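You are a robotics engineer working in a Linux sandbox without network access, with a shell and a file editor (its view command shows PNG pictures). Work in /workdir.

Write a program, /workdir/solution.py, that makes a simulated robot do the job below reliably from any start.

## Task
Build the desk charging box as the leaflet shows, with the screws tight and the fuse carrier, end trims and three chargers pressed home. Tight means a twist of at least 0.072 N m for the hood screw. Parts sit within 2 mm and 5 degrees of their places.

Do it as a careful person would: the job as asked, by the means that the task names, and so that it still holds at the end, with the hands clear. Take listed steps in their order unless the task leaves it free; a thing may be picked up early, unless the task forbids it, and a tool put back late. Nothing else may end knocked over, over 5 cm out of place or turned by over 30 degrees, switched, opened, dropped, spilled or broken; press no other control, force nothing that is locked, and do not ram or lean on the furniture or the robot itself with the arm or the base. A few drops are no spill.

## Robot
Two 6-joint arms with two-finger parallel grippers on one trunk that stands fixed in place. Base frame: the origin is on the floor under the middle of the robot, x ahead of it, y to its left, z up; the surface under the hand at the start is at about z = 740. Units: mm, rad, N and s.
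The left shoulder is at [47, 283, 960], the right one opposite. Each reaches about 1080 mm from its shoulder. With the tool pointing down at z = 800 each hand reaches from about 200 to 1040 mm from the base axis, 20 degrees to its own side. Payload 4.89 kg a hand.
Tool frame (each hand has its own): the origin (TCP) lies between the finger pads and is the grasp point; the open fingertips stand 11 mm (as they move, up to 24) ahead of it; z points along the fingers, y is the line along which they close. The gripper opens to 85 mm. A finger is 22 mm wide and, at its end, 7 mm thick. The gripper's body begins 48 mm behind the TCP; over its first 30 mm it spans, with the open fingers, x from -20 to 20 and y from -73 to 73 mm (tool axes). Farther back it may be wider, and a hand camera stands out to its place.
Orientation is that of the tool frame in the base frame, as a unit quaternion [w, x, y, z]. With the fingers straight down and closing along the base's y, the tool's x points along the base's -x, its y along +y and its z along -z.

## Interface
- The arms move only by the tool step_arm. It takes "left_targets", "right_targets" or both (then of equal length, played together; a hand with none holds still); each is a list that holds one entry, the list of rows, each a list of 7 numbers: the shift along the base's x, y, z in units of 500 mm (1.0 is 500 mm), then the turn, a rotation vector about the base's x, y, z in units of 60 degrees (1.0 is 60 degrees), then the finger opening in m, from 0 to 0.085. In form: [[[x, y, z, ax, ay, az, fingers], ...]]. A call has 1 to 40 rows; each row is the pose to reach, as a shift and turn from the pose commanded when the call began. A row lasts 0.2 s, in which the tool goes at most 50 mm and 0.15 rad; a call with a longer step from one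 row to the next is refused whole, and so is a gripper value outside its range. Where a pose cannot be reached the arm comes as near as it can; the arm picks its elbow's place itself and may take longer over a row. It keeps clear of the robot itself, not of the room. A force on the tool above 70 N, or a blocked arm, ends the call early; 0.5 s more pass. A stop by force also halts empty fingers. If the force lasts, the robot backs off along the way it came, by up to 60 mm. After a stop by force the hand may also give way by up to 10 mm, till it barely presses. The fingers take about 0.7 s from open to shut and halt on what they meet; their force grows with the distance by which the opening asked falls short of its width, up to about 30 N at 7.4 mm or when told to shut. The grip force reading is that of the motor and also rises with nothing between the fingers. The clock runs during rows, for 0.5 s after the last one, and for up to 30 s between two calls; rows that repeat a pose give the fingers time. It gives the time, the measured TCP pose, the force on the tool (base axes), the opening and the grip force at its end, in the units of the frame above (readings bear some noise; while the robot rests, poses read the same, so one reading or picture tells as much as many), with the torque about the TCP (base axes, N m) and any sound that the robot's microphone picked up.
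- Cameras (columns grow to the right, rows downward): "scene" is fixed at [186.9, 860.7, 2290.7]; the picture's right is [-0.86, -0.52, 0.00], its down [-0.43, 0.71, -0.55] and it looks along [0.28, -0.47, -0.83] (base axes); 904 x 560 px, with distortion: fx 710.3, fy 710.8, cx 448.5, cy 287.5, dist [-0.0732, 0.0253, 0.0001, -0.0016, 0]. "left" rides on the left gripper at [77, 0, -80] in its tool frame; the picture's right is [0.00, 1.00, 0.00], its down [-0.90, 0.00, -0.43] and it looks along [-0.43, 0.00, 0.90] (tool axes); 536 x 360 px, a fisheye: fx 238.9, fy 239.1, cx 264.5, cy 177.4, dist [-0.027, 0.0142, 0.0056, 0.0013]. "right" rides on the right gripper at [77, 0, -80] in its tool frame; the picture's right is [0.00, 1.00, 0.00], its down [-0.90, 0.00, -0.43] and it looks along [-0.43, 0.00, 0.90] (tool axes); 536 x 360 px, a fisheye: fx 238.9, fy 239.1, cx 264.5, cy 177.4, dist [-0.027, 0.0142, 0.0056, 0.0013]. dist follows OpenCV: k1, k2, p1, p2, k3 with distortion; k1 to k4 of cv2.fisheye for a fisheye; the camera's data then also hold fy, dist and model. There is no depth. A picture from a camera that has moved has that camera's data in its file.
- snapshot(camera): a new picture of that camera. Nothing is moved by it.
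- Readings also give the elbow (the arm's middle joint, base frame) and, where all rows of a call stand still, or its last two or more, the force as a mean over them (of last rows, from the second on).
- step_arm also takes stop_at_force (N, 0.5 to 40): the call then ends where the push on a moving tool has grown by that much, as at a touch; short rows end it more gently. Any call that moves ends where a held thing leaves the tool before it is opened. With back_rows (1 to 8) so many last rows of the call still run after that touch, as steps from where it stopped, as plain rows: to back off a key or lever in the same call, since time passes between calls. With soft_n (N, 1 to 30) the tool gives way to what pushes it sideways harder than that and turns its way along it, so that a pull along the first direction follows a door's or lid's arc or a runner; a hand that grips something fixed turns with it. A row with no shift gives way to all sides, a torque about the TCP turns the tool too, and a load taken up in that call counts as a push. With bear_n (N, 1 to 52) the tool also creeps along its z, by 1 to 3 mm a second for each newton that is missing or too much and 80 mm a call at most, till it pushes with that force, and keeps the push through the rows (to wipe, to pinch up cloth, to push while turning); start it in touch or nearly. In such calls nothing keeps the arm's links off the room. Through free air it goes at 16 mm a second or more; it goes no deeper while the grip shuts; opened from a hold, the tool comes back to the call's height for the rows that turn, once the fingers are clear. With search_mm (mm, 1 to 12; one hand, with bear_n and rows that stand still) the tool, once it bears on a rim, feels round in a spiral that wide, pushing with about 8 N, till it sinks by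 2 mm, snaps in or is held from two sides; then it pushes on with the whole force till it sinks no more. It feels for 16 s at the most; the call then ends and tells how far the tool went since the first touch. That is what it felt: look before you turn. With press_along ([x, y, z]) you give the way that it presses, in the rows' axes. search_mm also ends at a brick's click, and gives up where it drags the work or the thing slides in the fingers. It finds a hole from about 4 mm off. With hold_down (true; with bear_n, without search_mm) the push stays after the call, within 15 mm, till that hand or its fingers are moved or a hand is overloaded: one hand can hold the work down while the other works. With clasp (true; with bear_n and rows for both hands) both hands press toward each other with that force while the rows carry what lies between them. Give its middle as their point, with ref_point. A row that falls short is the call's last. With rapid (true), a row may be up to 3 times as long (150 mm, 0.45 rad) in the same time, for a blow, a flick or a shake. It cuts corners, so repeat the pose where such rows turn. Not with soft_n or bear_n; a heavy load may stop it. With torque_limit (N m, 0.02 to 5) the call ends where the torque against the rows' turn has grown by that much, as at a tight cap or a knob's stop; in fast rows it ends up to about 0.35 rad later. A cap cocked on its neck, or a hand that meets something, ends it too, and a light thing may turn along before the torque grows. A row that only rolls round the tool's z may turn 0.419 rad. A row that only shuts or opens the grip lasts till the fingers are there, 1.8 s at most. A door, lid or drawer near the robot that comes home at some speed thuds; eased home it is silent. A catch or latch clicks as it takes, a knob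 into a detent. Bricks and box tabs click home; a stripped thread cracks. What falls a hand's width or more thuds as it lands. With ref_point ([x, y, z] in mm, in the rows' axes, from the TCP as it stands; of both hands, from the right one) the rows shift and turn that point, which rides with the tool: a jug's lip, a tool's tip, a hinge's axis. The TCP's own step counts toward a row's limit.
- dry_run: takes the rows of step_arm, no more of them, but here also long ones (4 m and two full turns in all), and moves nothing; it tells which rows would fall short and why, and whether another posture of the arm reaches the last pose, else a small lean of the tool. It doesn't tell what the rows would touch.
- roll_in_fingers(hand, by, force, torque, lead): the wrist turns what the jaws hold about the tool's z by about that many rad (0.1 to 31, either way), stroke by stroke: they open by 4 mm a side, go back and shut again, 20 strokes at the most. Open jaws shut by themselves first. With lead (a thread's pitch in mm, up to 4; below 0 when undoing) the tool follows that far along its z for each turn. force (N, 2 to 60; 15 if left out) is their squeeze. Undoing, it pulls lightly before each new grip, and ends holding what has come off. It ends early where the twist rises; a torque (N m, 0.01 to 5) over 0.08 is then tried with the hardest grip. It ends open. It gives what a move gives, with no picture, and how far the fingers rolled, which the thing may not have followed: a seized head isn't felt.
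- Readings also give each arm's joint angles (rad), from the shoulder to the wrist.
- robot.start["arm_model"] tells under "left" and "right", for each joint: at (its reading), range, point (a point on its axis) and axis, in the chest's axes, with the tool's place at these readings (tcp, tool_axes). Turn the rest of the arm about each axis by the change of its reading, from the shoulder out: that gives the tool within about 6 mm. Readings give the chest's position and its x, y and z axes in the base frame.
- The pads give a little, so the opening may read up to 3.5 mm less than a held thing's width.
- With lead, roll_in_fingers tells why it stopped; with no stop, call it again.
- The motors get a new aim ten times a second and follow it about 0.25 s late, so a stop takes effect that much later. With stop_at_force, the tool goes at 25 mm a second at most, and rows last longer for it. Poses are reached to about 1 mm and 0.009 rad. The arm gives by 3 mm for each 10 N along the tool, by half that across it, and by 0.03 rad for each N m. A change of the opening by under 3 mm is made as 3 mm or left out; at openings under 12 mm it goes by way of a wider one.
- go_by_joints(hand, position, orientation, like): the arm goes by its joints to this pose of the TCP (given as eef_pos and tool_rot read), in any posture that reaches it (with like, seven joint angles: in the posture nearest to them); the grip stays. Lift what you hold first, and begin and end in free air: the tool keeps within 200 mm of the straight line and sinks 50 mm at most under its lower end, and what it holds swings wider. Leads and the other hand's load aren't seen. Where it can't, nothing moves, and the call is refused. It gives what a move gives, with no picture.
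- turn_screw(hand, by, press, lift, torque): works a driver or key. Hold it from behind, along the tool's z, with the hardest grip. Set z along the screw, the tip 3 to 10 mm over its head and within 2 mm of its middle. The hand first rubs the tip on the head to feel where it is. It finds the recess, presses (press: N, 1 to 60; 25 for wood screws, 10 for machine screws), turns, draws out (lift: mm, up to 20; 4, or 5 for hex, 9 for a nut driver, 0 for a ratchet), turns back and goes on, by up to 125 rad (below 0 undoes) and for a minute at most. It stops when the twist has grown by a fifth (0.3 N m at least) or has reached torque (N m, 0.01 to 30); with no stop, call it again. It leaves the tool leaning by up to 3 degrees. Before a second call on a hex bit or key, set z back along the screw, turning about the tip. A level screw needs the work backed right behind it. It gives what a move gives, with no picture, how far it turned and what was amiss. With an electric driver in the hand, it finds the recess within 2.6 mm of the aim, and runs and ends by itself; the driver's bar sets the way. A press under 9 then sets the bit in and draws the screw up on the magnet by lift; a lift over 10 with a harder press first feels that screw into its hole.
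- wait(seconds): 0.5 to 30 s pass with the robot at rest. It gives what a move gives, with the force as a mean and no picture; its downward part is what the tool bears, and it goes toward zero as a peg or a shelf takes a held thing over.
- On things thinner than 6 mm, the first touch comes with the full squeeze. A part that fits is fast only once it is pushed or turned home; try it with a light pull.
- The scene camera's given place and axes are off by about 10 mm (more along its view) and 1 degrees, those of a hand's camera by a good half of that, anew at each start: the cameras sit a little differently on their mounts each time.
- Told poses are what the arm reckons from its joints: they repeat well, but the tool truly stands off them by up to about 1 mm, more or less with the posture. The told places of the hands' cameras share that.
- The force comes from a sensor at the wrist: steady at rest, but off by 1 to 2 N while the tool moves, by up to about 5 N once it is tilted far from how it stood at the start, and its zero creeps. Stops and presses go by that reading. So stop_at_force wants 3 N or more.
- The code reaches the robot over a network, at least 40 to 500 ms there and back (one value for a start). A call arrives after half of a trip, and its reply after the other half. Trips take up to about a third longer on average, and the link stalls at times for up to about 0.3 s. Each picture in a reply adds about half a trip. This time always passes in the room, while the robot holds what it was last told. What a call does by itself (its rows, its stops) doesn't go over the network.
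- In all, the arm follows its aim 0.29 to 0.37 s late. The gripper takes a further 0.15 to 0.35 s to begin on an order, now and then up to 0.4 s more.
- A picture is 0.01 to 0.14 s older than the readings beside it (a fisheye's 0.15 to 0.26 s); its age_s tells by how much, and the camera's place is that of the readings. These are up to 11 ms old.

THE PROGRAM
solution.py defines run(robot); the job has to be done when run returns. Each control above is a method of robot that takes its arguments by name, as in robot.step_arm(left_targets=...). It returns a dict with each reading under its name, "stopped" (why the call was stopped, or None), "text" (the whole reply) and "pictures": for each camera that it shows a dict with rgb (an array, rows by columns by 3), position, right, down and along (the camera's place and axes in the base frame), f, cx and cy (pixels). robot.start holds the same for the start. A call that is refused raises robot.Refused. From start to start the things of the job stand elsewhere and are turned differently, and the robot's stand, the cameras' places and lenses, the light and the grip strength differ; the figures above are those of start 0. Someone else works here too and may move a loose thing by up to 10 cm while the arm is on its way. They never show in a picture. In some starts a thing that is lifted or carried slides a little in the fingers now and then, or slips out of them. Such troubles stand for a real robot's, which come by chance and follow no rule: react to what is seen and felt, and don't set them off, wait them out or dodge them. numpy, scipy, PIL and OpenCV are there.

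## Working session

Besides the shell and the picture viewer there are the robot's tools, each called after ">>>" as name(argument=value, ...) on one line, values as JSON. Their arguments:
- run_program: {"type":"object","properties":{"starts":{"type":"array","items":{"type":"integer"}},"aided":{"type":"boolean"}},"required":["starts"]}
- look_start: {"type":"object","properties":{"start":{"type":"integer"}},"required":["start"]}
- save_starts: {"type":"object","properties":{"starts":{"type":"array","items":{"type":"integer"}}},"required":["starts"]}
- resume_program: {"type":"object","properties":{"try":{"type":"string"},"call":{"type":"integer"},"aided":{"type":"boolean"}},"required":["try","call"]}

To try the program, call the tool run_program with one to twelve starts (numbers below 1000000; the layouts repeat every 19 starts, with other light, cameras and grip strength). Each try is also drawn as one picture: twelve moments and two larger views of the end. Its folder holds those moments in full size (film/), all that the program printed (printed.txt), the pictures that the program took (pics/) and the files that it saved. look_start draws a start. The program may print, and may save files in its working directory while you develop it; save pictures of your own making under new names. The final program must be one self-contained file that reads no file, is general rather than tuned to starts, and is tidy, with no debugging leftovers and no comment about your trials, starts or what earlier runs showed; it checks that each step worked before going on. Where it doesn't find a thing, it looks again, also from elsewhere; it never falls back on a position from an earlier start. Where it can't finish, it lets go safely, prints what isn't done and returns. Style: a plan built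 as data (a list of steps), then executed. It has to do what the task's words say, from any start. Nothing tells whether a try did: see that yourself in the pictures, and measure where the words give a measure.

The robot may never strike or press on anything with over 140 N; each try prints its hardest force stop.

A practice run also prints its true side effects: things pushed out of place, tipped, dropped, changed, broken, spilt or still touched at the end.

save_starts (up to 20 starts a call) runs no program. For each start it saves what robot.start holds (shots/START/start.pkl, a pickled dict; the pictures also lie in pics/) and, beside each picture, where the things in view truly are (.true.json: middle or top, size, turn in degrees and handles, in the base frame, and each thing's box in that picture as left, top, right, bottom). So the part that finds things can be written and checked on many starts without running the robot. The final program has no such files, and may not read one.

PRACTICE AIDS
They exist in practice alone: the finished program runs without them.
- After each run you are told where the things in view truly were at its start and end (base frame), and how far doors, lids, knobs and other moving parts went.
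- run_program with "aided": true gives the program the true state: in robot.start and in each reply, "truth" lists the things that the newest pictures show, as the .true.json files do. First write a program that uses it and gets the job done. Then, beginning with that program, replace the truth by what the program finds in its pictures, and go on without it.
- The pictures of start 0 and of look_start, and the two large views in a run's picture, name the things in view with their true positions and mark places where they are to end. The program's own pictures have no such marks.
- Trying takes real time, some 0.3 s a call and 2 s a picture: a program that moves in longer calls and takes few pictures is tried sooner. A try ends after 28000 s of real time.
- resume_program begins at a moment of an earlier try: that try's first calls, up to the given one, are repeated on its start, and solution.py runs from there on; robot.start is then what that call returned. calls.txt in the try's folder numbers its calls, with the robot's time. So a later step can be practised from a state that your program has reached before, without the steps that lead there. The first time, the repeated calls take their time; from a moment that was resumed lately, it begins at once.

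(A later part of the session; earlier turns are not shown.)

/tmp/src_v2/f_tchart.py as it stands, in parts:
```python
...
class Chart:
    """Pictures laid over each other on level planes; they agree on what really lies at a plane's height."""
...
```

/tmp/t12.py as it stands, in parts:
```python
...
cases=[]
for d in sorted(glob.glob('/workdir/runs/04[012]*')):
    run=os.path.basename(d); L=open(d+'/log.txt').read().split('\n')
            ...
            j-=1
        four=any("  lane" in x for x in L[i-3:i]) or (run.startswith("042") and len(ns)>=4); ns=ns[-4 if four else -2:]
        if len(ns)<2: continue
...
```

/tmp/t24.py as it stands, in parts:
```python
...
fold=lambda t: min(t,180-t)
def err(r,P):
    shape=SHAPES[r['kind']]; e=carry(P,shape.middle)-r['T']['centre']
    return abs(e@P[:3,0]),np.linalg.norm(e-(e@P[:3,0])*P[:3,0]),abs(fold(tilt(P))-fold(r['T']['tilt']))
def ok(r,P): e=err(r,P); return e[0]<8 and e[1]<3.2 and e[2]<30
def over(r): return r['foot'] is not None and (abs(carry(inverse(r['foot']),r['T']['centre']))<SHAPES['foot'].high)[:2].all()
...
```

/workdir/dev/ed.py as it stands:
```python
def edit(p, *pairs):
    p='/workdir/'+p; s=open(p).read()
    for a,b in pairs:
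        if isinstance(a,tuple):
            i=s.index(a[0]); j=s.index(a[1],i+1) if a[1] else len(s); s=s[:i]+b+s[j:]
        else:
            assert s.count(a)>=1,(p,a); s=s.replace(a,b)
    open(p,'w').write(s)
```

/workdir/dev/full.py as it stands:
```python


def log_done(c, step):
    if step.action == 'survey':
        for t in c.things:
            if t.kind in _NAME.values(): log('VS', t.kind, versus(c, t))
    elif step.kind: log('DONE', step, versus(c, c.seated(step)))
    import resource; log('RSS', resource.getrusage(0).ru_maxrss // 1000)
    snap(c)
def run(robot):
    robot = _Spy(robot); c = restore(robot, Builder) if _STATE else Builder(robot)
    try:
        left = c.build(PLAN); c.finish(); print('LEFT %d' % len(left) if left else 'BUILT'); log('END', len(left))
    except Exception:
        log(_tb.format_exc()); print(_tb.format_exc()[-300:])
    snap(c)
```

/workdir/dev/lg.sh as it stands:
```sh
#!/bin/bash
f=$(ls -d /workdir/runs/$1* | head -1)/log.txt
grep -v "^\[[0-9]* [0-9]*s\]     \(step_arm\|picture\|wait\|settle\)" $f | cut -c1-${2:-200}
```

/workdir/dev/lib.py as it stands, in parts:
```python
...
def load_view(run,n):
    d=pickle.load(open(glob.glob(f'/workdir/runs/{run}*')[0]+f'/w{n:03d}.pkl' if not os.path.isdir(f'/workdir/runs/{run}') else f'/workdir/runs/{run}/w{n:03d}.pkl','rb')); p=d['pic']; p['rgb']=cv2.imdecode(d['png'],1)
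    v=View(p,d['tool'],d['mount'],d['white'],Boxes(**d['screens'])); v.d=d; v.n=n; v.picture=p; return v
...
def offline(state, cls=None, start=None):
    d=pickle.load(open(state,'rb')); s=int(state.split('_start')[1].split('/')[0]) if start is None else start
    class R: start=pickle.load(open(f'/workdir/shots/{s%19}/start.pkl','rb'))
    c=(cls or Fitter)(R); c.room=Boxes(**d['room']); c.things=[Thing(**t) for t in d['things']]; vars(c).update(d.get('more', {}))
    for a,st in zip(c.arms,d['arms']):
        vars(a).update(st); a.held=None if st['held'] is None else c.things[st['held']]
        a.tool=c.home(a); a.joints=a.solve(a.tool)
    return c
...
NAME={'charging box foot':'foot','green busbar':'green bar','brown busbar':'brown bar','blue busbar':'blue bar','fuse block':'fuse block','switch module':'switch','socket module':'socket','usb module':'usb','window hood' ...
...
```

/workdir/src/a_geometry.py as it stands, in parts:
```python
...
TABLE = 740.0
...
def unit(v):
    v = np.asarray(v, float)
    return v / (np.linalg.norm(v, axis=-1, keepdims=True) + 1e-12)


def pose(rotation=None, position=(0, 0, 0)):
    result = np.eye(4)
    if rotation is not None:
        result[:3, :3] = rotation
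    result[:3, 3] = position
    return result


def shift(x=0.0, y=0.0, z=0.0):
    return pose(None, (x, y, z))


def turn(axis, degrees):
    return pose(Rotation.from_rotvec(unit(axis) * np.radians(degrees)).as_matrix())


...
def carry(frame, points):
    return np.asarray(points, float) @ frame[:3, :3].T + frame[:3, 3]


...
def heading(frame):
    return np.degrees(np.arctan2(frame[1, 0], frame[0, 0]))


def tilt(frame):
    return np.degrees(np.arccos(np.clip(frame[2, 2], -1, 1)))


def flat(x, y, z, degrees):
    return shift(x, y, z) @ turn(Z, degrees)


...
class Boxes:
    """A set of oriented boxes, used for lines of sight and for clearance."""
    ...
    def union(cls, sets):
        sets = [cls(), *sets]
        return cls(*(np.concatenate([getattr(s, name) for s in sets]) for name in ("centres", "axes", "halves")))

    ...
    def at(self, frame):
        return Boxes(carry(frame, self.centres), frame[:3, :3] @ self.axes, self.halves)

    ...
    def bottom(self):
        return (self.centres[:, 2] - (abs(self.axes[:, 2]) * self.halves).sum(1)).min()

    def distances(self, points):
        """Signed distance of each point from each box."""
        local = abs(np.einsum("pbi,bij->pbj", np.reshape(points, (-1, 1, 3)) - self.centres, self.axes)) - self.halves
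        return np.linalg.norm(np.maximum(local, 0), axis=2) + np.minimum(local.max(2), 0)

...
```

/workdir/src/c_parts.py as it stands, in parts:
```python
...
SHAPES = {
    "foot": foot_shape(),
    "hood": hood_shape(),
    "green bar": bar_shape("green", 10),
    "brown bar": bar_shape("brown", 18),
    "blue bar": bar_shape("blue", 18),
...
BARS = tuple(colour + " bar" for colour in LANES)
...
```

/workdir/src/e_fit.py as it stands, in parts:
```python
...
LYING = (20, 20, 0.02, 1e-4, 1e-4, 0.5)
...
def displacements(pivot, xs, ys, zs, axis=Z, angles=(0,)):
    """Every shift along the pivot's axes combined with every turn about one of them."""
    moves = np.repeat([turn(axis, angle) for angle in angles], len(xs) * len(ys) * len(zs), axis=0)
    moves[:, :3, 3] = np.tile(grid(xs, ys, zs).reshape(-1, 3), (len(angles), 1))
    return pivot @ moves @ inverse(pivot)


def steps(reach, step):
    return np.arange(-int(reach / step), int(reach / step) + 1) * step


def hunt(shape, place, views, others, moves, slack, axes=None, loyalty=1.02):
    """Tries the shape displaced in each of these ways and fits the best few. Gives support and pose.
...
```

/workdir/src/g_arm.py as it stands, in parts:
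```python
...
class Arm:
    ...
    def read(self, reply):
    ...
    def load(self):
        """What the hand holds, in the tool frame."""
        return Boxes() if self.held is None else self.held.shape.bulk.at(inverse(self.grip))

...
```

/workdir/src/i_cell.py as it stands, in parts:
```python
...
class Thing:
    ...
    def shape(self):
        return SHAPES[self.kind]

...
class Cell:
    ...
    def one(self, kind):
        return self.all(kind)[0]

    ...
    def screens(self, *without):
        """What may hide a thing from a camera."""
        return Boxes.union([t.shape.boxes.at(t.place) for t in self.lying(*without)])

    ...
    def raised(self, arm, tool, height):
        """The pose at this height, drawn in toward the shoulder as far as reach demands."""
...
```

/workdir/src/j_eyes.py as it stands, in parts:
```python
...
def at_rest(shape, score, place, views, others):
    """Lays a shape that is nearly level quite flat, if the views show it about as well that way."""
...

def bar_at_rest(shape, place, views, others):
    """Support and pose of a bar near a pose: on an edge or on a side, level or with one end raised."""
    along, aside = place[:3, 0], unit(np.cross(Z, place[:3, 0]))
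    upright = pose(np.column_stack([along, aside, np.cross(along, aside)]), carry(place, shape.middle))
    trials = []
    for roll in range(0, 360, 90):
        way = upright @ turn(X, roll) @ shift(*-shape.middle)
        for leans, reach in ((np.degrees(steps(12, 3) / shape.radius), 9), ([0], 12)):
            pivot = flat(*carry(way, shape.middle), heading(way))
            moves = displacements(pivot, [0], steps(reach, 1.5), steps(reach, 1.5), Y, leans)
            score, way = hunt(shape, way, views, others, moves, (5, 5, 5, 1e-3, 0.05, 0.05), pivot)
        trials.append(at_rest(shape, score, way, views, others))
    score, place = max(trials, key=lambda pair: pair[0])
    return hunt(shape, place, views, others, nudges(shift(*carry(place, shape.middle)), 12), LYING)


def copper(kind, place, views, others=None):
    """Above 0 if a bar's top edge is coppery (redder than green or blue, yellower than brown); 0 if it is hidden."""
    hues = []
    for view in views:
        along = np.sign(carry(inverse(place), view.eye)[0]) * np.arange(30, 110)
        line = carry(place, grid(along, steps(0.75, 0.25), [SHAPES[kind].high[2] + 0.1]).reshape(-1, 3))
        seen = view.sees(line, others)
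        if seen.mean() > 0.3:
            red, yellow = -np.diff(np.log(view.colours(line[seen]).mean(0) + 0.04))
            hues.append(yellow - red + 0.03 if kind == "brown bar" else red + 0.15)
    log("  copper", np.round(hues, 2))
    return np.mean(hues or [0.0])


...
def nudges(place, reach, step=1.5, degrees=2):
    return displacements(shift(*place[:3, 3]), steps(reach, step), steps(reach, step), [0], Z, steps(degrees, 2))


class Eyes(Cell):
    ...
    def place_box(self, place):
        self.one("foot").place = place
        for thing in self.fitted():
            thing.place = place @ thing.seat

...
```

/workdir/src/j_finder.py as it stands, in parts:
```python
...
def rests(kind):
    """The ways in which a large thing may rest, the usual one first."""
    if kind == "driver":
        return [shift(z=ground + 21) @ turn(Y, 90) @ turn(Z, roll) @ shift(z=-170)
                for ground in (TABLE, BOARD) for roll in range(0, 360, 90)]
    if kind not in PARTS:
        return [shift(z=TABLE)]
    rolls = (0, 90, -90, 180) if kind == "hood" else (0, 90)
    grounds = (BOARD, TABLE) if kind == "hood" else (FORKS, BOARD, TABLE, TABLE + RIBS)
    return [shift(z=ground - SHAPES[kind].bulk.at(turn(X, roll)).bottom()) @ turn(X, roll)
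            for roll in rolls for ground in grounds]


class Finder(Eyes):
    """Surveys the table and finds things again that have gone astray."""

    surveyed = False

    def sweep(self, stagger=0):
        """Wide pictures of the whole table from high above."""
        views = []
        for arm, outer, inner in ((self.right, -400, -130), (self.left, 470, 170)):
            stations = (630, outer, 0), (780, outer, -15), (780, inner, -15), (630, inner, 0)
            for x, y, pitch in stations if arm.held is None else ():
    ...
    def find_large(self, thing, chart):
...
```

```bash
cd /workdir && dev/lg.sh 044_start119 150 | sed -n '/CHAOS brown/,$p' | grep -v "snap\|RSS\|searching\|  box 0.[6-9]" | head -95
```

```text
[198 712s] CHAOS brown bar [37.5  -8.26 75.6 ] [-0.4 -0.1 -3.7]
[198 712s] TROUBLE fit brown bar the brown bar was released (test)
[198 712s] STEP fit brown bar (34, -12.5, 8.0) 1
[207 736s] large brown bar 0.53 [550.7 102.2 762. ] y73.0 t0.0
[207 738s] large brown bar 0.53 [550.7 102.3 762. ] y73.0 t0.0
[207 740s] large brown bar 0.53 [550.7 102.3 762. ] y73.0 t0.0
[207 742s] large brown bar 0.53 [550.7 102.2 762. ] y73.0 t0.0
[207 743s] large brown bar 0.53 [550.7 102.3 762. ] y73.0 t0.0
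[207 745s] large brown bar 0.53 [550.7 102.2 762. ] y73.0 t0.0
[207 747s] large brown bar 0.53 [550.7 102.2 762. ] y73.0 t0.0
[207 750s] large brown bar 0.53 [550.7 102.3 762. ] y73.0 t0.0
[216 782s]   box 0.54 [ 0.11 -0.09 -0.03] [-0.  -0.   0.1]
[216 786s]   free 0.39 [ 15.21 -21.47  11.72] [-0.   0.   2.6]
[216 787s]   lane 0.38 34.0 -8.5
[216 787s] examine brown bar 0.38 [544.3 128.9 748.3] y72.9 t0.0
[216 787s]   TRUTH d[-1.7 21.9 -2.7] yaw -1 tilt 0/28
[216 787s] take brown bar right 5.0 [ 0.   0.  36.4] y180.0 t180.0 7.0
[222 807s] TROUBLE fit brown bar the fingers met something on their way to the brown bar
[222 807s] STEP fit brown bar (34, -12.5, 8.0) 2
[235 841s]   box 0.55 [ 0.09 -0.07 -0.03] [-0.   0.  -0.1]
[235 845s]   free 0.57 [34.94 -2.7  -2.61] [ 0.   0.6 -0.1]
[235 846s]   lane 0.35 33.9 -8.6
[235 846s]   copper [0.3  1.05]
[235 846s]   copper []
[235 846s] examine brown bar 0.57 [539.1 131.5 737.6] y72.8 t0.6
[235 846s]   TRUTH d[ -6.8  24.6 -13.4] yaw -1 tilt 1/28
[235 849s] TROUBLE fit brown bar the fingers do not get at the brown bar
[235 849s] STEP fit brown bar (34, -12.5, 8.0) 3
[244 878s]   box 0.48 [-0.05 -0.07 -0.05] [ 0.  0. -0.]
[244 882s]   free 0.45 [30.92 -4.5  20.55] [89.9  3.9 -2.8]
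[244 883s]   lane 0.30 33.9 -8.3
[244 883s]   copper []
[244 883s]   copper [-0.05  0.93]
[244 883s] examine brown bar 0.45 [557.  121.9 760.8] y-106.5 t90.0
[244 883s]   TRUTH d[ 2.3 17.5  0.8] yaw -0 tilt 90/28
[244 883s] take brown bar left 18.0 [35.  23.7  9. ] y-180.0 t90.0 7.0
[252 906s] TROUBLE fit brown bar the fingers did not close on the brown bar
[252 906s] STEP fit brown bar (34, -12.5, 8.0) 4
[260 927s] large brown bar 0.47 [541.6 111.9 762. ] y73.6 t0.0
[260 929s] large brown bar 0.56 [542.7 108.2 752. ] y73.1 t0.0
[260 931s] large brown bar 0.56 [542.7 108.1 752. ] y73.1 t0.0
[260 933s] large brown bar 0.56 [542.7 108.1 752. ] y73.1 t0.0
[260 934s] large brown bar 0.56 [542.7 108.1 752. ] y73.1 t0.0
[260 936s] large brown bar 0.56 [542.7 108.2 752. ] y73.1 t0.0
[260 937s] large brown bar 0.56 [542.7 108.2 752. ] y73.1 t0.0
[260 939s] large brown bar 0.56 [542.7 108.1 752. ] y73.1 t0.0
[269 974s]   box 0.49 [ 0.01  0.04 -0.06] [ 0.  0. -0.]
[269 979s]   free 0.65 [ 14.29 -13.24  29.86] [179.9   0.9  -3. ]
[269 980s]   lane 0.36 34.1 8.1
[269 980s]   copper []
[269 980s]   copper [0.08 0.02 0.09 0.07]
[269 980s] examine brown bar 0.65 [542.9 108.  752. ] y-106.6 t1.9
[269 980s]   TRUTH d[0.  0.3 0. ] yaw -1 tilt 2/2
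[269 980s] take brown bar right 5.0 [ 0.   0.  36.4] y-0.0 t180.0 7.0
[279 1009s]   copper [0.09]
[280 1012s]   box 0.47 [ 0.22 -0.45  0.  ] [ 0.  0. -0.]
[283 1019s]   box 0.45 [0.08 0.17 0.01] [0. 0. 0.]
[285 1025s]   touch [ 0.3 -0.1  0.5]
[286 1030s]   bear [0.2 0.1 0.2] [1.9 0.  6.3]
[294 1049s]   box 0.48 [-0.35  0.09 -0.08] [ 0. -0.  0.]
[294 1049s] SEAT brown bar 0.63 at seat 0.63 [-0.1   0.12  0.15] [-0.2 -0.   0.1]
[294 1049s] DONE fit brown bar d[ 0.4 -0.4  0.1] yaw -0 tilt 0/0
[294 1049s] STEP press brown bar (34, -12.5, 8.0) 0
[296 1054s]   box 0.49 [-0.02  0.26  0.  ] [ 0. -0. -0.]
[298 1058s]   press touch [0.3 0.3 0.2]
[298 1058s] PRESSED brown bar True 0.2
[301 1068s]   box 0.47 [-0.1  -0.27 -0.02] [ 0. -0.  0.]
[303 1073s]   press touch [ 1.1 -0.1 -0.1]
[303 1073s] PRESSED brown bar True -0.1
[304 1076s] DONE press brown bar d[ 0.4 -0.6  0.1] yaw -0 tilt 0/0
[304 1076s] STEP fit blue bar (34, 12.5, 8.0) 0
[308 1085s] examine blue bar 0.59 [769.7  84.5 762. ] y89.9 t0.0
[308 1085s]   TRUTH d[ 0.7 -0.5 -0. ] yaw -0 tilt 0/0
[308 1085s] take blue bar right 5.0 [ 0.   0.  36.4] y180.0 t180.0 7.0
[313 1098s]   confirm 0.64 [ 0.    0.05 -0.  ] [ 0.   0.  -0.1]
[322 1119s] CHAOS blue bar [50.4   5.32 74.54] [0.1 0.1 3.1]
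[322 1119s] TROUBLE fit blue bar the blue bar was released (test)
[322 1119s] STEP fit blue bar (34, 12.5, 8.0) 1
[331 1146s] large blue bar 0.39 [539.9 157.5 762. ] y77.4 t0.0
[331 1148s] large blue bar 0.49 [551.8 143.4 752. ] y72.9 t0.0
[331 1151s] large blue bar 0.49 [551.6 142.8 752. ] y72.9 t0.0
[331 1153s] large blue bar 0.49 [551.6 142.9 752. ] y72.9 t0.0
[331 1155s] large blue bar 0.49 [551.6 142.8 752. ] y72.9 t0.0
[331 1157s] large blue bar 0.49 [551.7 142.9 752. ] y72.9 t0.0
[331 1159s] large blue bar 0.49 [551.7 142.9 752. ] y72.9 t0.0
[331 1160s] large blue bar 0.49 [551.6 142.9 752. ] y72.9 t0.0
[339 1189s]   box 0.51 [0.08 0.25 0.12] [-0. -0.  0.]
[339 1194s]   free 0.44 [ 43.61 -11.88  11.79] [-0.  0.  0.]
[339 1195s]   lane 0.31 33.9 8.4
[339 1195s]   copper [ 0.18  0.38 -0.1   0.51]
[339 1195s]   copper []
[339 1195s] examine blue bar 0.44 [550.4 137.  752. ] y72.9 t0.0
[339 1195s]   TRUTH d[ 13.4  -8.  -15. ] yaw -4 tilt 0/8
[339 1195s] take blue bar right 5.0 [ 0.   0.  39.8] y180.0 t180.0 7.0
[350 1228s]   copper [0.51]
```

```bash
cd /workdir && cat > /tmp/e6.py <<'EOF'
exec(open('/workdir/dev/ed.py').read())
edit('src/j_eyes.py',
(("def bar_at_rest(", "def copper("),
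'''def bar_at_rest(shape, place, views, others):
    """Support and pose of a bar near a pose: on an edge or on a side, level or with one end raised."""
    along, aside = place[:3, 0], unit(np.cross(Z, place[:3, 0]))
    upright = pose(np.column_stack([along, aside, np.cross(along, aside)]), carry(place, shape.middle))
    core, trials = shape.middle + np.outer(steps(120, 20), X), [(0.0, place)]
    for roll, lean in itertools.product(range(0, 360, 90), (0, -6, 6)):
        way = upright @ turn(Y, lean) @ turn(X, roll) @ shift(*-shape.middle)
        pivot = flat(*carry(way, shape.middle), heading(way))
        for axis, angles, reach in ((Y, steps(3, 1), 12), (Z, steps(3, 1), 6)):
            moves = displacements(pivot, [0], steps(reach, 1.5), steps(reach, 1.5), axis, angles)
            score, way = hunt(shape, way, views, others, moves, (5, 5, 5, 1e-3, 0.05, 0.05), pivot)
        score, way = at_rest(shape, score, way, views, others)
        if np.median(others.distances(carry(way, core)).min(1)) > 0:
            trials.append((score, way))
    score, place = max(trials, key=lambda pair: pair[0])
    moves = displacements(place, steps(12, 1.5), [0], [0])
    return hunt(shape, place, views, others, moves, (20, 0.5, 0.5, 1e-3, 0.01, 0.01), place) if score else (0.0, place)


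'''))
EOF
python3 /tmp/e6.py; sed -i 's#04\[012\]\*#04[0124]*#; s#run.startswith("042")#run[:3] in ("042","044")#' /tmp/t12.py; python3 /tmp/t12.py; cat > /tmp/t26.py <<'EOF'
__name__='x'
exec(open('/tmp/t24.py').read())
log=lambda *a:None
k=int(sys.argv[1]); c=collections.Counter(); out=[]
for run,kind,ns,T,sc,ds in [r for r in pickle.load(open('/tmp/barcases.pkl','rb')) if len(r[2])==4][k::2]:
    V=[load_view(run,n) for n in ns]; th=V[-1].d['things']; shape=SHAPES[kind]
    r=dict(run=run,kind=kind,T=T,foot=dict(th).get('foot'),P0=dict(th)[kind])
    others=Boxes.union([SHAPES[q].boxes.at(p) for q,p in th if q!=kind])
    t=time.time(); s,P=bar_at_rest(shape,hunt(shape,r['P0'],V,others,nudges(shift(*carry(r['P0'],shape.middle)),9),LYING)[1],V,others)
    rolled=15<fold(T['tilt'])<70
    c[bool(over(r)),rolled,bool(ok(r,P))]+=1
    if not ok(r,P) and not rolled: print(run,kind,ns[0],over(r),T['tilt'],'%.2f'%s,np.round(err(r,P),1),np.round(err(r,r['P0']),1),'%.0fs'%(time.time()-t),flush=True)
print(sorted(c.items()))
EOF
export OMP_NUM_THREADS=1; (nohup python3 /tmp/t26.py 0 >/tmp/o0 2>&1 &); (nohup python3 /tmp/t26.py 1 >/tmp/o1 2>&1 &); sleep 570; cat /tmp/o0 /tmp/o1
```

```text
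245 Counter({4: 152, 2: 93})
041_start121 green bar 108 True 8 0.42 [ 0.5  8.1 81.9] [ 8.5 16.8  8. ] 14s
041_start119 blue bar 141 True 81 0.62 [ 1.8 17.8  9. ] [0.6 1.8 9. ] 14s
041_start121 green bar 101 True 8 0.43 [10.7  2.   3.1] [12.1  4.9  8. ] 14s
041_start121 green bar 113 True 101 0.39 [ 4.1  9.1 11. ] [ 1.9  6.  79. ] 14s
041_start121 brown bar 162 True 0 0.56 [10.6 13.2  0.1] [ 0.2 14.   0. ] 15s
```

```bash
cd /workdir && cat src/n_screwer.py; cat dev/final.py; sleep 400; cat /tmp/o0 /tmp/o1
```

```text
# ---------------------------------------------------------------- screws and driver

HOOD_TOP = FLOOR + 39
SCREW_STARTED, SCREW_HOME = 6.0, 12.0   # depths of a screw's tip under the hood's top
BIT_TIP, STAND_TOP = 5.5, 70.0
TIGHT = 0.072


class Screwer(Fitter):
    """Starts the screws with the fingers and tightens them with the driver."""

    driver_home = None  # the driver's pose in its stand

    def find_hole(self, hole, radius, views, others):
        spot = dark_spot(hole, radius, views, others)
        log("  hole", None if spot is None else (spot - hole[:3, 3]).round(1))
        return hole if spot is None else pose(hole[:3, :3], spot)

    def stir(self, arm, radius):
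        """Under a light push, moves the held screw round in small circles and rolls it to and fro."""
        axis, angles = arm.tool @ inverse(arm.grip), np.linspace(0, 4 * np.pi, 17)
        circles = [moved(about(axis, turn(Z, 20 * np.sin(a / 2))) @ arm.tool,
                         radius * np.array([np.cos(a), np.sin(a), 0]))
                   for a in angles]
        arm.bear(4, [*circles, arm.tool, arm.tool])

    def stands_in(self, screw, mouth):
        """Notes it if a screw that was thought to be loose stands in this hole."""
        tip = carry(inverse(self.one("foot").place @ mouth), screw.place[:3, 3])
        if screw in self.lying() and tilt(screw.place) < 15 and np.hypot(*tip[:2]) < 5 and tip[2] < 1 - SCREW_STARTED:
            screw.seat = mouth @ shift(z=max(tip[2], -SCREW_HOME))
            self.place_box(self.one("foot").place)
        return screw.seat is not None

    def start(self, step):
        """Stands a screw in its hole, far enough in for it to stay upright."""
        foot, screw, mouth = self.one("foot"), self.choose("screw"), shift(*step.seat[:2], HOOD_TOP)
        self.locate(foot)
        if self.stands_in(screw, mouth):
            return
        started, side, before = mouth @ shift(z=-7), np.sign(step.seat[1]), foot.place
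        ways = [(grasp, foot.place @ started @ turn(Z, 90 * side - np.degrees(np.arctan2(*grasp.tool[1::-1, 3]))))
                for grasp in head_grasps()]
        hold = self.fetch(screw, self.holds(screw, ways))
        arm, attitude = hold.arm, pose((inverse(before) @ hold.target)[:3, :3])

        def tool_for(point):
            return moved(foot.place @ attitude, point - foot.place[:3, 3]) @ arm.grip

        self.go(arm, tool_for(carry(foot.place @ mouth, 14 * Z)))
        views, carried = self.look_past(arm)
        self.see_box(views, carried)
        hole = self.find_hole(foot.place @ mouth, 2.8, views, carried)
        beside = carry(hole, (0, 7.5 * side, 0))
        arm.slide(tool_for(beside + 5 * Z), pace=10)
        if not arm.feel(tool_for(beside - 5 * Z), pace=1):
            raise Trouble("the screw's tip does not find the hood")
        log("  probe", (arm.tool - tool_for(beside))[:3, 3].round(1))
        arm.grip = shift(z=(arm.tool - tool_for(beside))[2, 3]) @ arm.grip
        for _ in range(4):
            arm.send([*arm.line(arm.tool, moved(arm.tool, 8 * Z), 4), tool_for(carry(hole, 13 * Z))])
            hole = self.find_hole(hole, 2.8, *self.look_past(arm))
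            goal = tool_for(hole[:3, 3])
            arm.settle(moved(goal, 2 * Z), within=0.5)
            arm.feel(moved(goal, -11 * Z), pace=1)
            log("  touch", (arm.tool - goal)[:3, 3].round(1))
            for radius in (1.2, 1.8):
                if -arm.above(goal) < SCREW_STARTED:
                    self.stir(arm, radius)
                    log("  stirred", (arm.tool - goal)[:3, 3].round(1), arm.force)
            if -arm.above(goal) > SCREW_STARTED:
                self.let_go(arm, 3.0)
                screw.place = foot.place @ started
                self.see_screw(screw, self.close_views(screw, arm), Boxes())
                screw.seat, screw.doubtful = started, False
                return
        raise Trouble("the screw does not go into its hole")

    def see_screw(self, screw, views, carried):
        """Where the head of a screw that should stand in its hole is."""
        seen = glints(carry(screw.place, 13 * Z), 11, views, Boxes.union([carried, self.screens(screw)]))
        score, found = fit_screw(screw.place, seen, (3, 3, 0.01, 1e-3, 1e-3, 1e-3))
        log("HEAD %.2f" % score, rel(screw.place, found))
        if score < 0.55 or gap(screw.place, found)[0] > 5:
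            screw.seat, screw.doubtful = None, True
            raise Trouble("the screw does not stand in its hole")
        return found[:2, 3]

    # ---- the driver

    def driving(self, arm, grip, screw):
        """The handiest pose of the driver with its tip on the hood's top at this screw, or None."""
        obstacles, trials = self.obstacles(self.one("driver")), []
        for yaw in range(0, 360, 15):
            place = flat(*screw.place[:2, 3], TABLE + HOOD_TOP - BIT_TIP, yaw)
            tools = place @ grip, moved(place @ grip, 40 * Z)
            if (all(self.posture_fits(arm, tool, obstacles, 15) for tool in tools)
                    and hand_boxes(OPEN).at(tools[0]).clearance(obstacles) > 15):
                joints = arm.solve(tools[1])
                trials.append((abs(joints[2] - 1.5) + abs(joints[4] - np.pi / 2) + 0.3 * abs(joints[5]), place))
        return min(trials, key=lambda trial: trial[0])[1] if trials else None

    def take_driver(self, screw):
        """Takes the driver with a hold that reaches this screw, and as many of the others as can be."""
        driver = self.one("driver")
        self.locate(self.one("stand"))
        self.locate(driver)
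        if self.driver_home is None:
            self.driver_home = turn(Z, heading(inverse(self.one("stand").place) @ driver.place))
        holds = []
        for arm, grasp in itertools.product(self.arms, driver_grasps()):
            missed = [other for other in self.all("screw") if self.driving(arm, grasp.tool, other) is None]
            stretched = arm.solve(moved(driver.place @ grasp.tool, 105 * Z)) is None
            if screw not in missed:
                holds.append(Pick(arm, grasp, 7.0, grasp.cost + 3 * len(missed) + stretched))
        return self.fetch(driver, cheapest(holds)).arm

    def tighten(self, step):
        """Runs a started screw home. The driver starts when it is pushed and clicks when the screw is tight."""
        screw, arm = self.seated(step), self.driver_hand()
        self.locate(self.one("foot"))
        if arm is None or self.troubles > 1 or self.driving(arm, arm.grip, screw) is None:
            self.free_hands()
            arm = self.take_driver(screw)
        place = self.driving(arm, arm.grip, screw)
        if place is None:
            raise Trouble("the driver does not reach the screw")
        self.go(arm, moved(place, 38 * Z) @ arm.grip)
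        views, carried = self.look_past(arm)
        self.see_box(views, carried)
        place[:2, 3] = self.see_screw(screw, views, carried)
        arm.slide(moved(place, 14 * Z) @ arm.grip, pace=8)
        self.check_hold(arm)
        arm.settle(moved(place, 14 * Z) @ arm.grip)
        goal, idle = place @ arm.grip, arm.torque[2]
        arm.feel(moved(goal, -2 * Z), pace=1)
        log("  touch", (arm.tool - goal)[:3, 3].round(1))
        first = arm.tool
        for radius in (0, 0, 0, 1.5, 2.5, 3.5):
            self.jiggle(arm, radius, 14) if radius else arm.bear(14)
            log("  drive", (arm.tool - goal)[:3, 3].round(1), arm.force, arm.torque[2] - idle)
            if "click" in arm.text:
                break
        tight = arm.torque[2] - idle > TIGHT and arm.above(goal) < 2.5
        screw.seat = shift(*step.seat[:2], max(screw.seat[2, 3] + arm.above(first), step.seat[2]))
        self.draw_out(arm, idle)
        self.place_box(self.one("foot").place)
        if not tight:
            raise Trouble("the screw did not come tight")
        screw.seat, screw.fast = shift(*step.seat), True

    def draw_out(self, arm, idle):
        """Takes the push and then the twist off the bit, so that it leaves the screw without lifting the box."""
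        arm.slide(moved(arm.tool, 0.3 * Z))
        log("  eased", arm.force, arm.torque[2] - idle)
        for _ in range(8):
            if arm.torque[2] - idle < 0.04:
                break
            arm.send([about(arm.tool @ inverse(arm.grip), turn(Z, 0.7)) @ arm.tool] * 2)
            log("  untwist", arm.force, arm.torque[2] - idle)
        arm.slide(moved(arm.tool, 6 * Z), pace=1)
        log("  out", arm.force, arm.torque[2] - idle)
        arm.slide(moved(arm.tool, 20 * Z), pace=10)

    def driver_hand(self):
        """The hand that holds the driver from behind, or None."""
        arm = self.holder(self.one("driver"))
        return arm if arm and tilt(arm.grip) > 135 else None

    def driver_stowed(self):
        driver = self.one("driver")
        return (driver in self.lying() and tilt(driver.place) < 10
                and np.linalg.norm(driver.place[:3, 3] - self.one("stand").place[:3, 3]) < 10)

    def free_hands(self):
        if self.driver_hand():
            self.stow_driver()
        super().free_hands()

    def stow_driver(self, _step=None):
        """Stands the driver in its stand as it stood."""
        driver, stand = self.one("driver"), self.one("stand")
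        self.locate(stand)
        ways = [(grasp, stand.place @ self.driver_home) for grasp in driver_grasps()]
        arm, depth = self.driver_hand() or self.fetch(driver, self.holds(driver, ways)).arm, STAND_TOP - BIT_TIP
        ways = [self.driver_home @ turn(Z, yaw) for yaw in (0, 10, -10, 20, -20)]
        home = next((way for height in (depth + 20, depth + 12) for way in ways
                     if arm.solve(moved(stand.place @ way @ arm.grip, height * Z)) is not None), ways[0])
        self.go(arm, moved(stand.place @ home @ arm.grip, (depth + 12) * Z))
        views, carried = self.look_past(arm)
        score, place = hunt(stand.shape, stand.place, views, Boxes.union([self.screens(stand), carried]),
                            nudges(stand.place, 9), ON_TABLE)
        log("  stand %.2f" % score, rel(stand.place, place))
        if score < 0.6 * trusted("stand"):
            stand.doubtful = True
            raise Trouble("the stand does not show where it was")
        stand.place = place
        hole = self.find_hole(stand.place @ shift(z=STAND_TOP), 4.0, views, carried)
        goal = hole @ shift(z=-STAND_TOP) @ home @ arm.grip
        arm.settle(moved(goal, (depth + 4) * Z))
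        arm.feel(moved(goal, -4 * Z), pace=3)
        log("  touch", (arm.tool - goal)[:3, 3].round(1), arm.force)
        for radius in (1.5, 2.5):
            if arm.above(goal) > 6:
                self.jiggle(arm, radius)
                arm.feel(moved(arm.tool, -(arm.above(goal) + 4) * Z), pace=3)
                log("  jiggled", (arm.tool - goal)[:3, 3].round(1), arm.force)
        if arm.above(goal) > 6:
            arm.slide(moved(goal, (depth + 12) * Z), pace=10)
            raise Trouble("the driver does not go into its stand")
        self.let_go(arm, 7.0)
        self.locate(driver)
"""final.py : src/*.py without log lines -> solution.py, with a few lint checks"""
import glob, ast, re, builtins, collections
lines=[]
for f in sorted(glob.glob('/workdir/src/*.py')):
    lines+=[(f[13:],i+1,l) for i,l in enumerate(open(f).read().split('\n')[:-1]) if not re.match(r'\s*log(_done)?\(',l)]
s='\n'.join(l for _,_,l in lines)+'\n'; tree=ast.parse(s)
for f,i,l in lines:
    if len(l)>120: print('LONG',f,i,len(l))
loads=collections.Counter([n.id for n in ast.walk(tree) if isinstance(n,ast.Name) and isinstance(n.ctx,ast.Load)]+[n.attr for n in ast.walk(tree) if isinstance(n,ast.Attribute) and isinstance(n.ctx,ast.Load)])
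strings={n.value for n in ast.walk(tree) if isinstance(n,ast.Constant) and isinstance(n.value,str)}
defined=set(dir(builtins))
for n in ast.walk(tree):
    names=[]
    if isinstance(n,(ast.FunctionDef,ast.ClassDef)): names=[n.name]
    elif isinstance(n,(ast.Import,ast.ImportFrom)): names=[a.asname or a.name for a in n.names]
    elif isinstance(n,ast.Attribute) and isinstance(n.ctx,ast.Store): names=[n.attr]
    elif isinstance(n,ast.Name) and isinstance(n.ctx,ast.Store): names=[n.id]
    elif isinstance(n,ast.arg): defined.add(n.arg)
    elif isinstance(n,ast.ExceptHandler): defined.add(n.name)
    for k in names:
        defined.add(k)
        if not loads[k] and k not in strings and not k.startswith('_') and k!='run': print('UNUSED',k,lines[n.lineno-1][:2])
for n in ast.walk(tree):
    if isinstance(n,ast.Name) and n.id not in defined: print('UNDEFINED',n.id,lines[n.lineno-1][:2])
    if isinstance(n,ast.FunctionDef):
        L={m.id for m in ast.walk(n) if isinstance(m,ast.Name) and isinstance(m.ctx,ast.Load)}
        S={m.id for m in ast.walk(n) if isinstance(m,ast.Name) and isinstance(m.ctx,ast.Store)}|{a.arg for a in n.args.args}
        for k in S-L-{'self','cls'}:
            if not k.startswith('_'): print('UNUSED LOCAL',k,n.name)
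open('/workdir/solution.py','w').write(s); print(len(lines),'lines')
041_start121 green bar 108 True 8 0.42 [ 0.5  8.1 81.9] [ 8.5 16.8  8. ] 14s
042_start120 green bar 53 True 8 0.32 [ 0.9 26.7  5.9] [5.3 6.1 8. ] 12s
042_start120 green bar 67 True 8 0.32 [ 5.3 20.3  4.9] [ 8.2 18.1  8. ] 14s
042_start120 green bar 77 True 8 0.39 [ 7.1 16.8  7.9] [ 5.7 17.3 33.5] 14s
042_start120 green bar 89 True 8 0.31 [20.1 31.8  2.3] [28.6 32.8 82. ] 11s
044_start119 blue bar 110 True 8 0.51 [ 5.8 25.   7.6] [ 2.3 20.9  8. ] 12s
044_start119 blue bar 145 False 80 0.41 [449.2  43.8  80. ] [448.7  43.7  79.5] 12s
044_start119 blue bar 180 False 80 0.44 [448.9  42.5  79.9] [448.8  42.1  79.8] 12s
041_start119 blue bar 141 True 81 0.62 [ 1.8 17.8  9. ] [0.6 1.8 9. ] 14s
041_start121 green bar 101 True 8 0.43 [10.7  2.   3.1] [12.1  4.9  8. ] 14s
041_start121 green bar 113 True 101 0.39 [ 4.1  9.1 11. ] [ 1.9  6.  79. ] 14s
041_start121 brown bar 162 True 0 0.56 [10.6 13.2  0.1] [ 0.2 14.   0. ] 15s
042_start120 green bar 60 True 8 0.36 [14.7  0.8  5.1] [3.2 6.7 8. ] 14s
042_start120 green bar 72 True 8 0.32 [ 3.7 11.7  5.1] [ 4.  17.4 33.5] 13s
042_start120 green bar 85 True 8 0.46 [26.9 21.8 82. ] [27.  33.3 82. ] 10s
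042_start120 green bar 93 True 8 0.16 [15.9 12.5 82. ] [28.5 33.  82. ] 11s
044_start119 blue bar 135 False 80 0.42 [458.6  43.8  80. ] [449.1  43.6  79.8] 12s
044_start119 blue bar 155 False 80 0.43 [180.4  44.8  79.9] [180.8  44.5  79.6] 12s
044_start120 green bar 59 True 0 0.50 [ 2.4  7.2 90. ] [0.2 4.  0. ] 13s
```

```bash
sleep 60; tail -n 4 /tmp/o0 /tmp/o1
```

```text
==> /tmp/o0 <==
044_start119 blue bar 110 True 8 0.51 [ 5.8 25.   7.6] [ 2.3 20.9  8. ] 12s
044_start119 blue bar 145 False 80 0.41 [449.2  43.8  80. ] [448.7  43.7  79.5] 12s
044_start119 blue bar 180 False 80 0.44 [448.9  42.5  79.9] [448.8  42.1  79.8] 12s
[((False, False, False), 2), ((False, False, True), 22), ((True, False, False), 6), ((True, False, True), 36), ((True, True, False), 10)]

==> /tmp/o1 <==
044_start119 blue bar 155 False 80 0.43 [180.4  44.8  79.9] [180.8  44.5  79.6] 12s
044_start120 green bar 59 True 0 0.50 [ 2.4  7.2 90. ] [0.2 4.  0. ] 13s
044_start127 blue bar 99 True 0 0.60 [ 5.7 18.5 90. ] [0.4 3.  0. ] 14s
[((False, False, False), 2), ((False, False, True), 19), ((True, False, False), 10), ((True, False, True), 35), ((True, True, False), 9), ((True, True, True), 1)]
```

```bash
cd /workdir && cat > /tmp/e7.py <<'EOF'
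exec(open('/workdir/dev/ed.py').read())
edit('src/j_eyes.py',
(("    core, trials = shape.middle", "    score, place = max(trials, key=lambda pair: pair[0])\n    moves = displacements(place, steps(12"),
'''    core, trials = shape.middle + np.outer(steps(120, 20), X), [(0.0, place)]
    for roll in range(0, 360, 90):
        way = upright @ turn(X, roll) @ shift(*-shape.middle)
        for leans, reach in ((steps(4.5, 1.5), 9), ([0], 12)):
            pivot = flat(*carry(way, shape.middle), heading(way))
            moves = displacements(pivot, [0], steps(reach, 1.5), steps(reach, 1.5), Y, leans)
            score, way = hunt(shape, way, views, others, moves, (5, 5, 5, 1e-3, 0.05, 0.05), pivot)
        score, way = at_rest(shape, score, way, views, others)
        if np.median(others.distances(carry(way, core)).min(1)) > 0:
            trials.append((score, way))
'''))
edit('src/j_finder.py',
("""    return [shift(z=ground - SHAPES[kind].bulk.at(turn(X, roll)).bottom()) @ turn(X, roll)
            for roll in rolls for ground in grounds]
""",
"""    level = [shift(z=ground - SHAPES[kind].bulk.at(turn(X, roll)).bottom()) @ turn(X, roll)
             for roll in rolls for ground in grounds]
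    return level + [shift(z=TABLE + 27) @ turn(Y, lean) for lean in (-8, 8) if kind in BARS]    # one end on a post
"""))
EOF
python3 /tmp/e7.py; sed -n '/def scan/,/def /p' src/f_tchart.py; cat > /tmp/t28.py <<'EOF'
exec(open('/workdir/dev/lib.py').read())
import sys
for run,kind,n in [('042_start120','green bar',53),('044_start119','blue bar',110),('041_start121','green bar',101),('041_start119','green bar',53),('041_start114','blue bar',95),('044_start127','blue bar',99)][int(sys.argv[1])::2]:
    V=[load_view(run,k) for k in range(n-3,n)]; W=[load_view(run,k) for k in range(n,n+4)]
    st=[f for f in sorted(glob.glob(f'/workdir/runs/{run}/state_*.pkl')) if int(f[-8:-4])<=V[0].d['call']][-1]
    c=offline(st,Builder); c.surveyed=True; b=c.one(kind); b.lost=True; c.place_box(dict(W[0].d['things'])['foot'])
    T=[t for t in W[-1].d['truth'] if NAME.get(t['name'])==kind][0]
    out=[]; log=lambda *a: out.append(a[2]) if a[0]=='large' else None
    c.find_large(b,Chart(V,*c.table,2.5)); e1=b.centre-T['centre']; t1=tilt(b.place)
    o=c.screens(b); s,P=bar_at_rest(b.shape,hunt(b.shape,b.place,W,o,nudges(shift(*b.centre),9),LYING)[1],W,o)
    print(run,kind,T['tilt'],out[-4:],e1.round(1),round(t1),'-> %.2f'%s,(carry(P,b.shape.middle)-T['centre']).round(1),round(tilt(P)),flush=True)
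EOF
export OMP_NUM_THREADS=1; python3 /tmp/t28.py 0 & python3 /tmp/t28.py 1; wait
```

```text
    def scan(self, shape, rest, allowed=1.0):
        """Slides and turns a large shape, resting in this way, over the chart. Gives the best score and its pose."""
        shape = Shape(shape.recipe[0], twins=shape.twins[1:], spacing=shape.spacing)
        skin, points, alongs = carry(rest, shape.skin), carry(rest, shape.points), shape.alongs @ rest[:3, :3].T
        up = shape.normals @ rest[2, :3] > 0.9
        heights, counts = np.unique(skin[up, 2].round(), return_counts=True)
        height = heights[counts.argmax()]
        up &= abs(skin[:, 2] - height) < 1
        rim = (abs(points[:, 2] - height) < 1) & (abs(alongs[:, 2]) < 0.1) & (shape.marks > 0.5)
        colour = np.bincount(shape.tints[up]).argmax()
        tint = self.tint(height, shape.colours[colour])
        lines = self.blend(height, lambda view, pixels: edge_field(sample(view.image, pixels)))
        maps = [cv2.GaussianBlur(layer.astype(np.float32), (0, 0), 0.8) for layer in (lines.real, lines.imag)]
        half, best = int(np.hypot(*points[:, :2].T).max() / self.cell) + 2, (-1.0, None)

        def matched(image, where, weights):
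044_start119 blue bar 8 ['0.49', '0.49', '0.49', '0.49'] [ 14.6  -2.1 -15. ] 0 -> 0.45 [ 8.8 -3.  -6.6] 90
042_start120 green bar 8 ['0.38', '0.38', '0.38', '0.38'] [ 5.4 -4.4 -4. ] 0 -> 0.30 [ 14.    2.3 -13.2] 90
041_start119 green bar 7 ['0.37', '0.37', '0.37', '0.37'] [ 6.5  0.5 -8. ] 0 -> 0.39 [2.8 6.2 1.2] 3
041_start121 green bar 8 ['0.42', '0.42', '0.42', '0.42'] [ 5.7 11.  -4. ] 0 -> 0.38 [ 4.2 11.1 -0.4] 5
044_start127 blue bar 0 ['0.54', '0.54', '0.54', '0.54'] [ 0.2 -0.4 -3. ] 0 -> 0.59 [ 0.8 -0.   0. ] 0
041_start114 blue bar 8 ['0.45', '0.45', '0.45', '0.45'] [-2.2 -8.4 -7. ] 0 -> 0.46 [-0.2 -2.5  0.9] 6
```

```bash
cd /workdir && cat > /tmp/e8.py <<'EOF'
exec(open('/workdir/dev/ed.py').read())
edit('src/j_finder.py',
(("    level = [shift(z=ground", "\n\nclass Finder"),
"""    return [shift(z=ground - SHAPES[kind].bulk.at(turn(X, roll)).bottom()) @ turn(X, roll)
            for roll in rolls for ground in grounds]
"""))
EOF
python3 /tmp/e8.py; sed -n 14,30p src/j_finder.py; sed -n '/^def bar_at_rest/,/^def copper/p' src/j_eyes.py; python3 dev/final.py; cp solution.py dev/final_v2.py; cp -r src /tmp/src_v3; dev/build.sh dev/hooks.py dev/full.py
```

```text
                         (0, 2000, -900, -565, 0, 2000)])


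def rests(kind):
    """The ways in which a large thing may rest, the usual one first."""
    if kind == "driver":
        return [shift(z=ground + 21) @ turn(Y, 90) @ turn(Z, roll) @ shift(z=-170)
                for ground in (TABLE, BOARD) for roll in range(0, 360, 90)]
    if kind not in PARTS:
        return [shift(z=TABLE)]
    rolls = (0, 90, -90, 180) if kind == "hood" else (0, 90)
    grounds = (BOARD, TABLE) if kind == "hood" else (FORKS, BOARD, TABLE, TABLE + RIBS)
    return [shift(z=ground - SHAPES[kind].bulk.at(turn(X, roll)).bottom()) @ turn(X, roll)
            for roll in rolls for ground in grounds]


class Finder(Eyes):
def bar_at_rest(shape, place, views, others):
    """Support and pose of a bar near a pose: on an edge or on a side, level or with one end raised."""
    along, aside = place[:3, 0], unit(np.cross(Z, place[:3, 0]))
    upright = pose(np.column_stack([along, aside, np.cross(along, aside)]), carry(place, shape.middle))
    core, trials = shape.middle + np.outer(steps(120, 20), X), [(0.0, place)]
    for roll in range(0, 360, 90):
        way = upright @ turn(X, roll) @ shift(*-shape.middle)
        for leans, reach in ((steps(4.5, 1.5), 9), ([0], 12)):
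            pivot = flat(*carry(way, shape.middle), heading(way))
            moves = displacements(pivot, [0], steps(reach, 1.5), steps(reach, 1.5), Y, leans)
            score, way = hunt(shape, way, views, others, moves, (5, 5, 5, 1e-3, 0.05, 0.05), pivot)
        score, way = at_rest(shape, score, way, views, others)
        if np.median(others.distances(carry(way, core)).min(1)) > 0:
            trials.append((score, way))
    score, place = max(trials, key=lambda pair: pair[0])
    moves = displacements(place, steps(12, 1.5), [0], [0])
    return hunt(shape, place, views, others, moves, (20, 0.5, 0.5, 1e-3, 0.01, 0.01), place) if score else (0.0, place)


def copper(kind, place, views, others=None):
3022 lines
3149 solution.py
```

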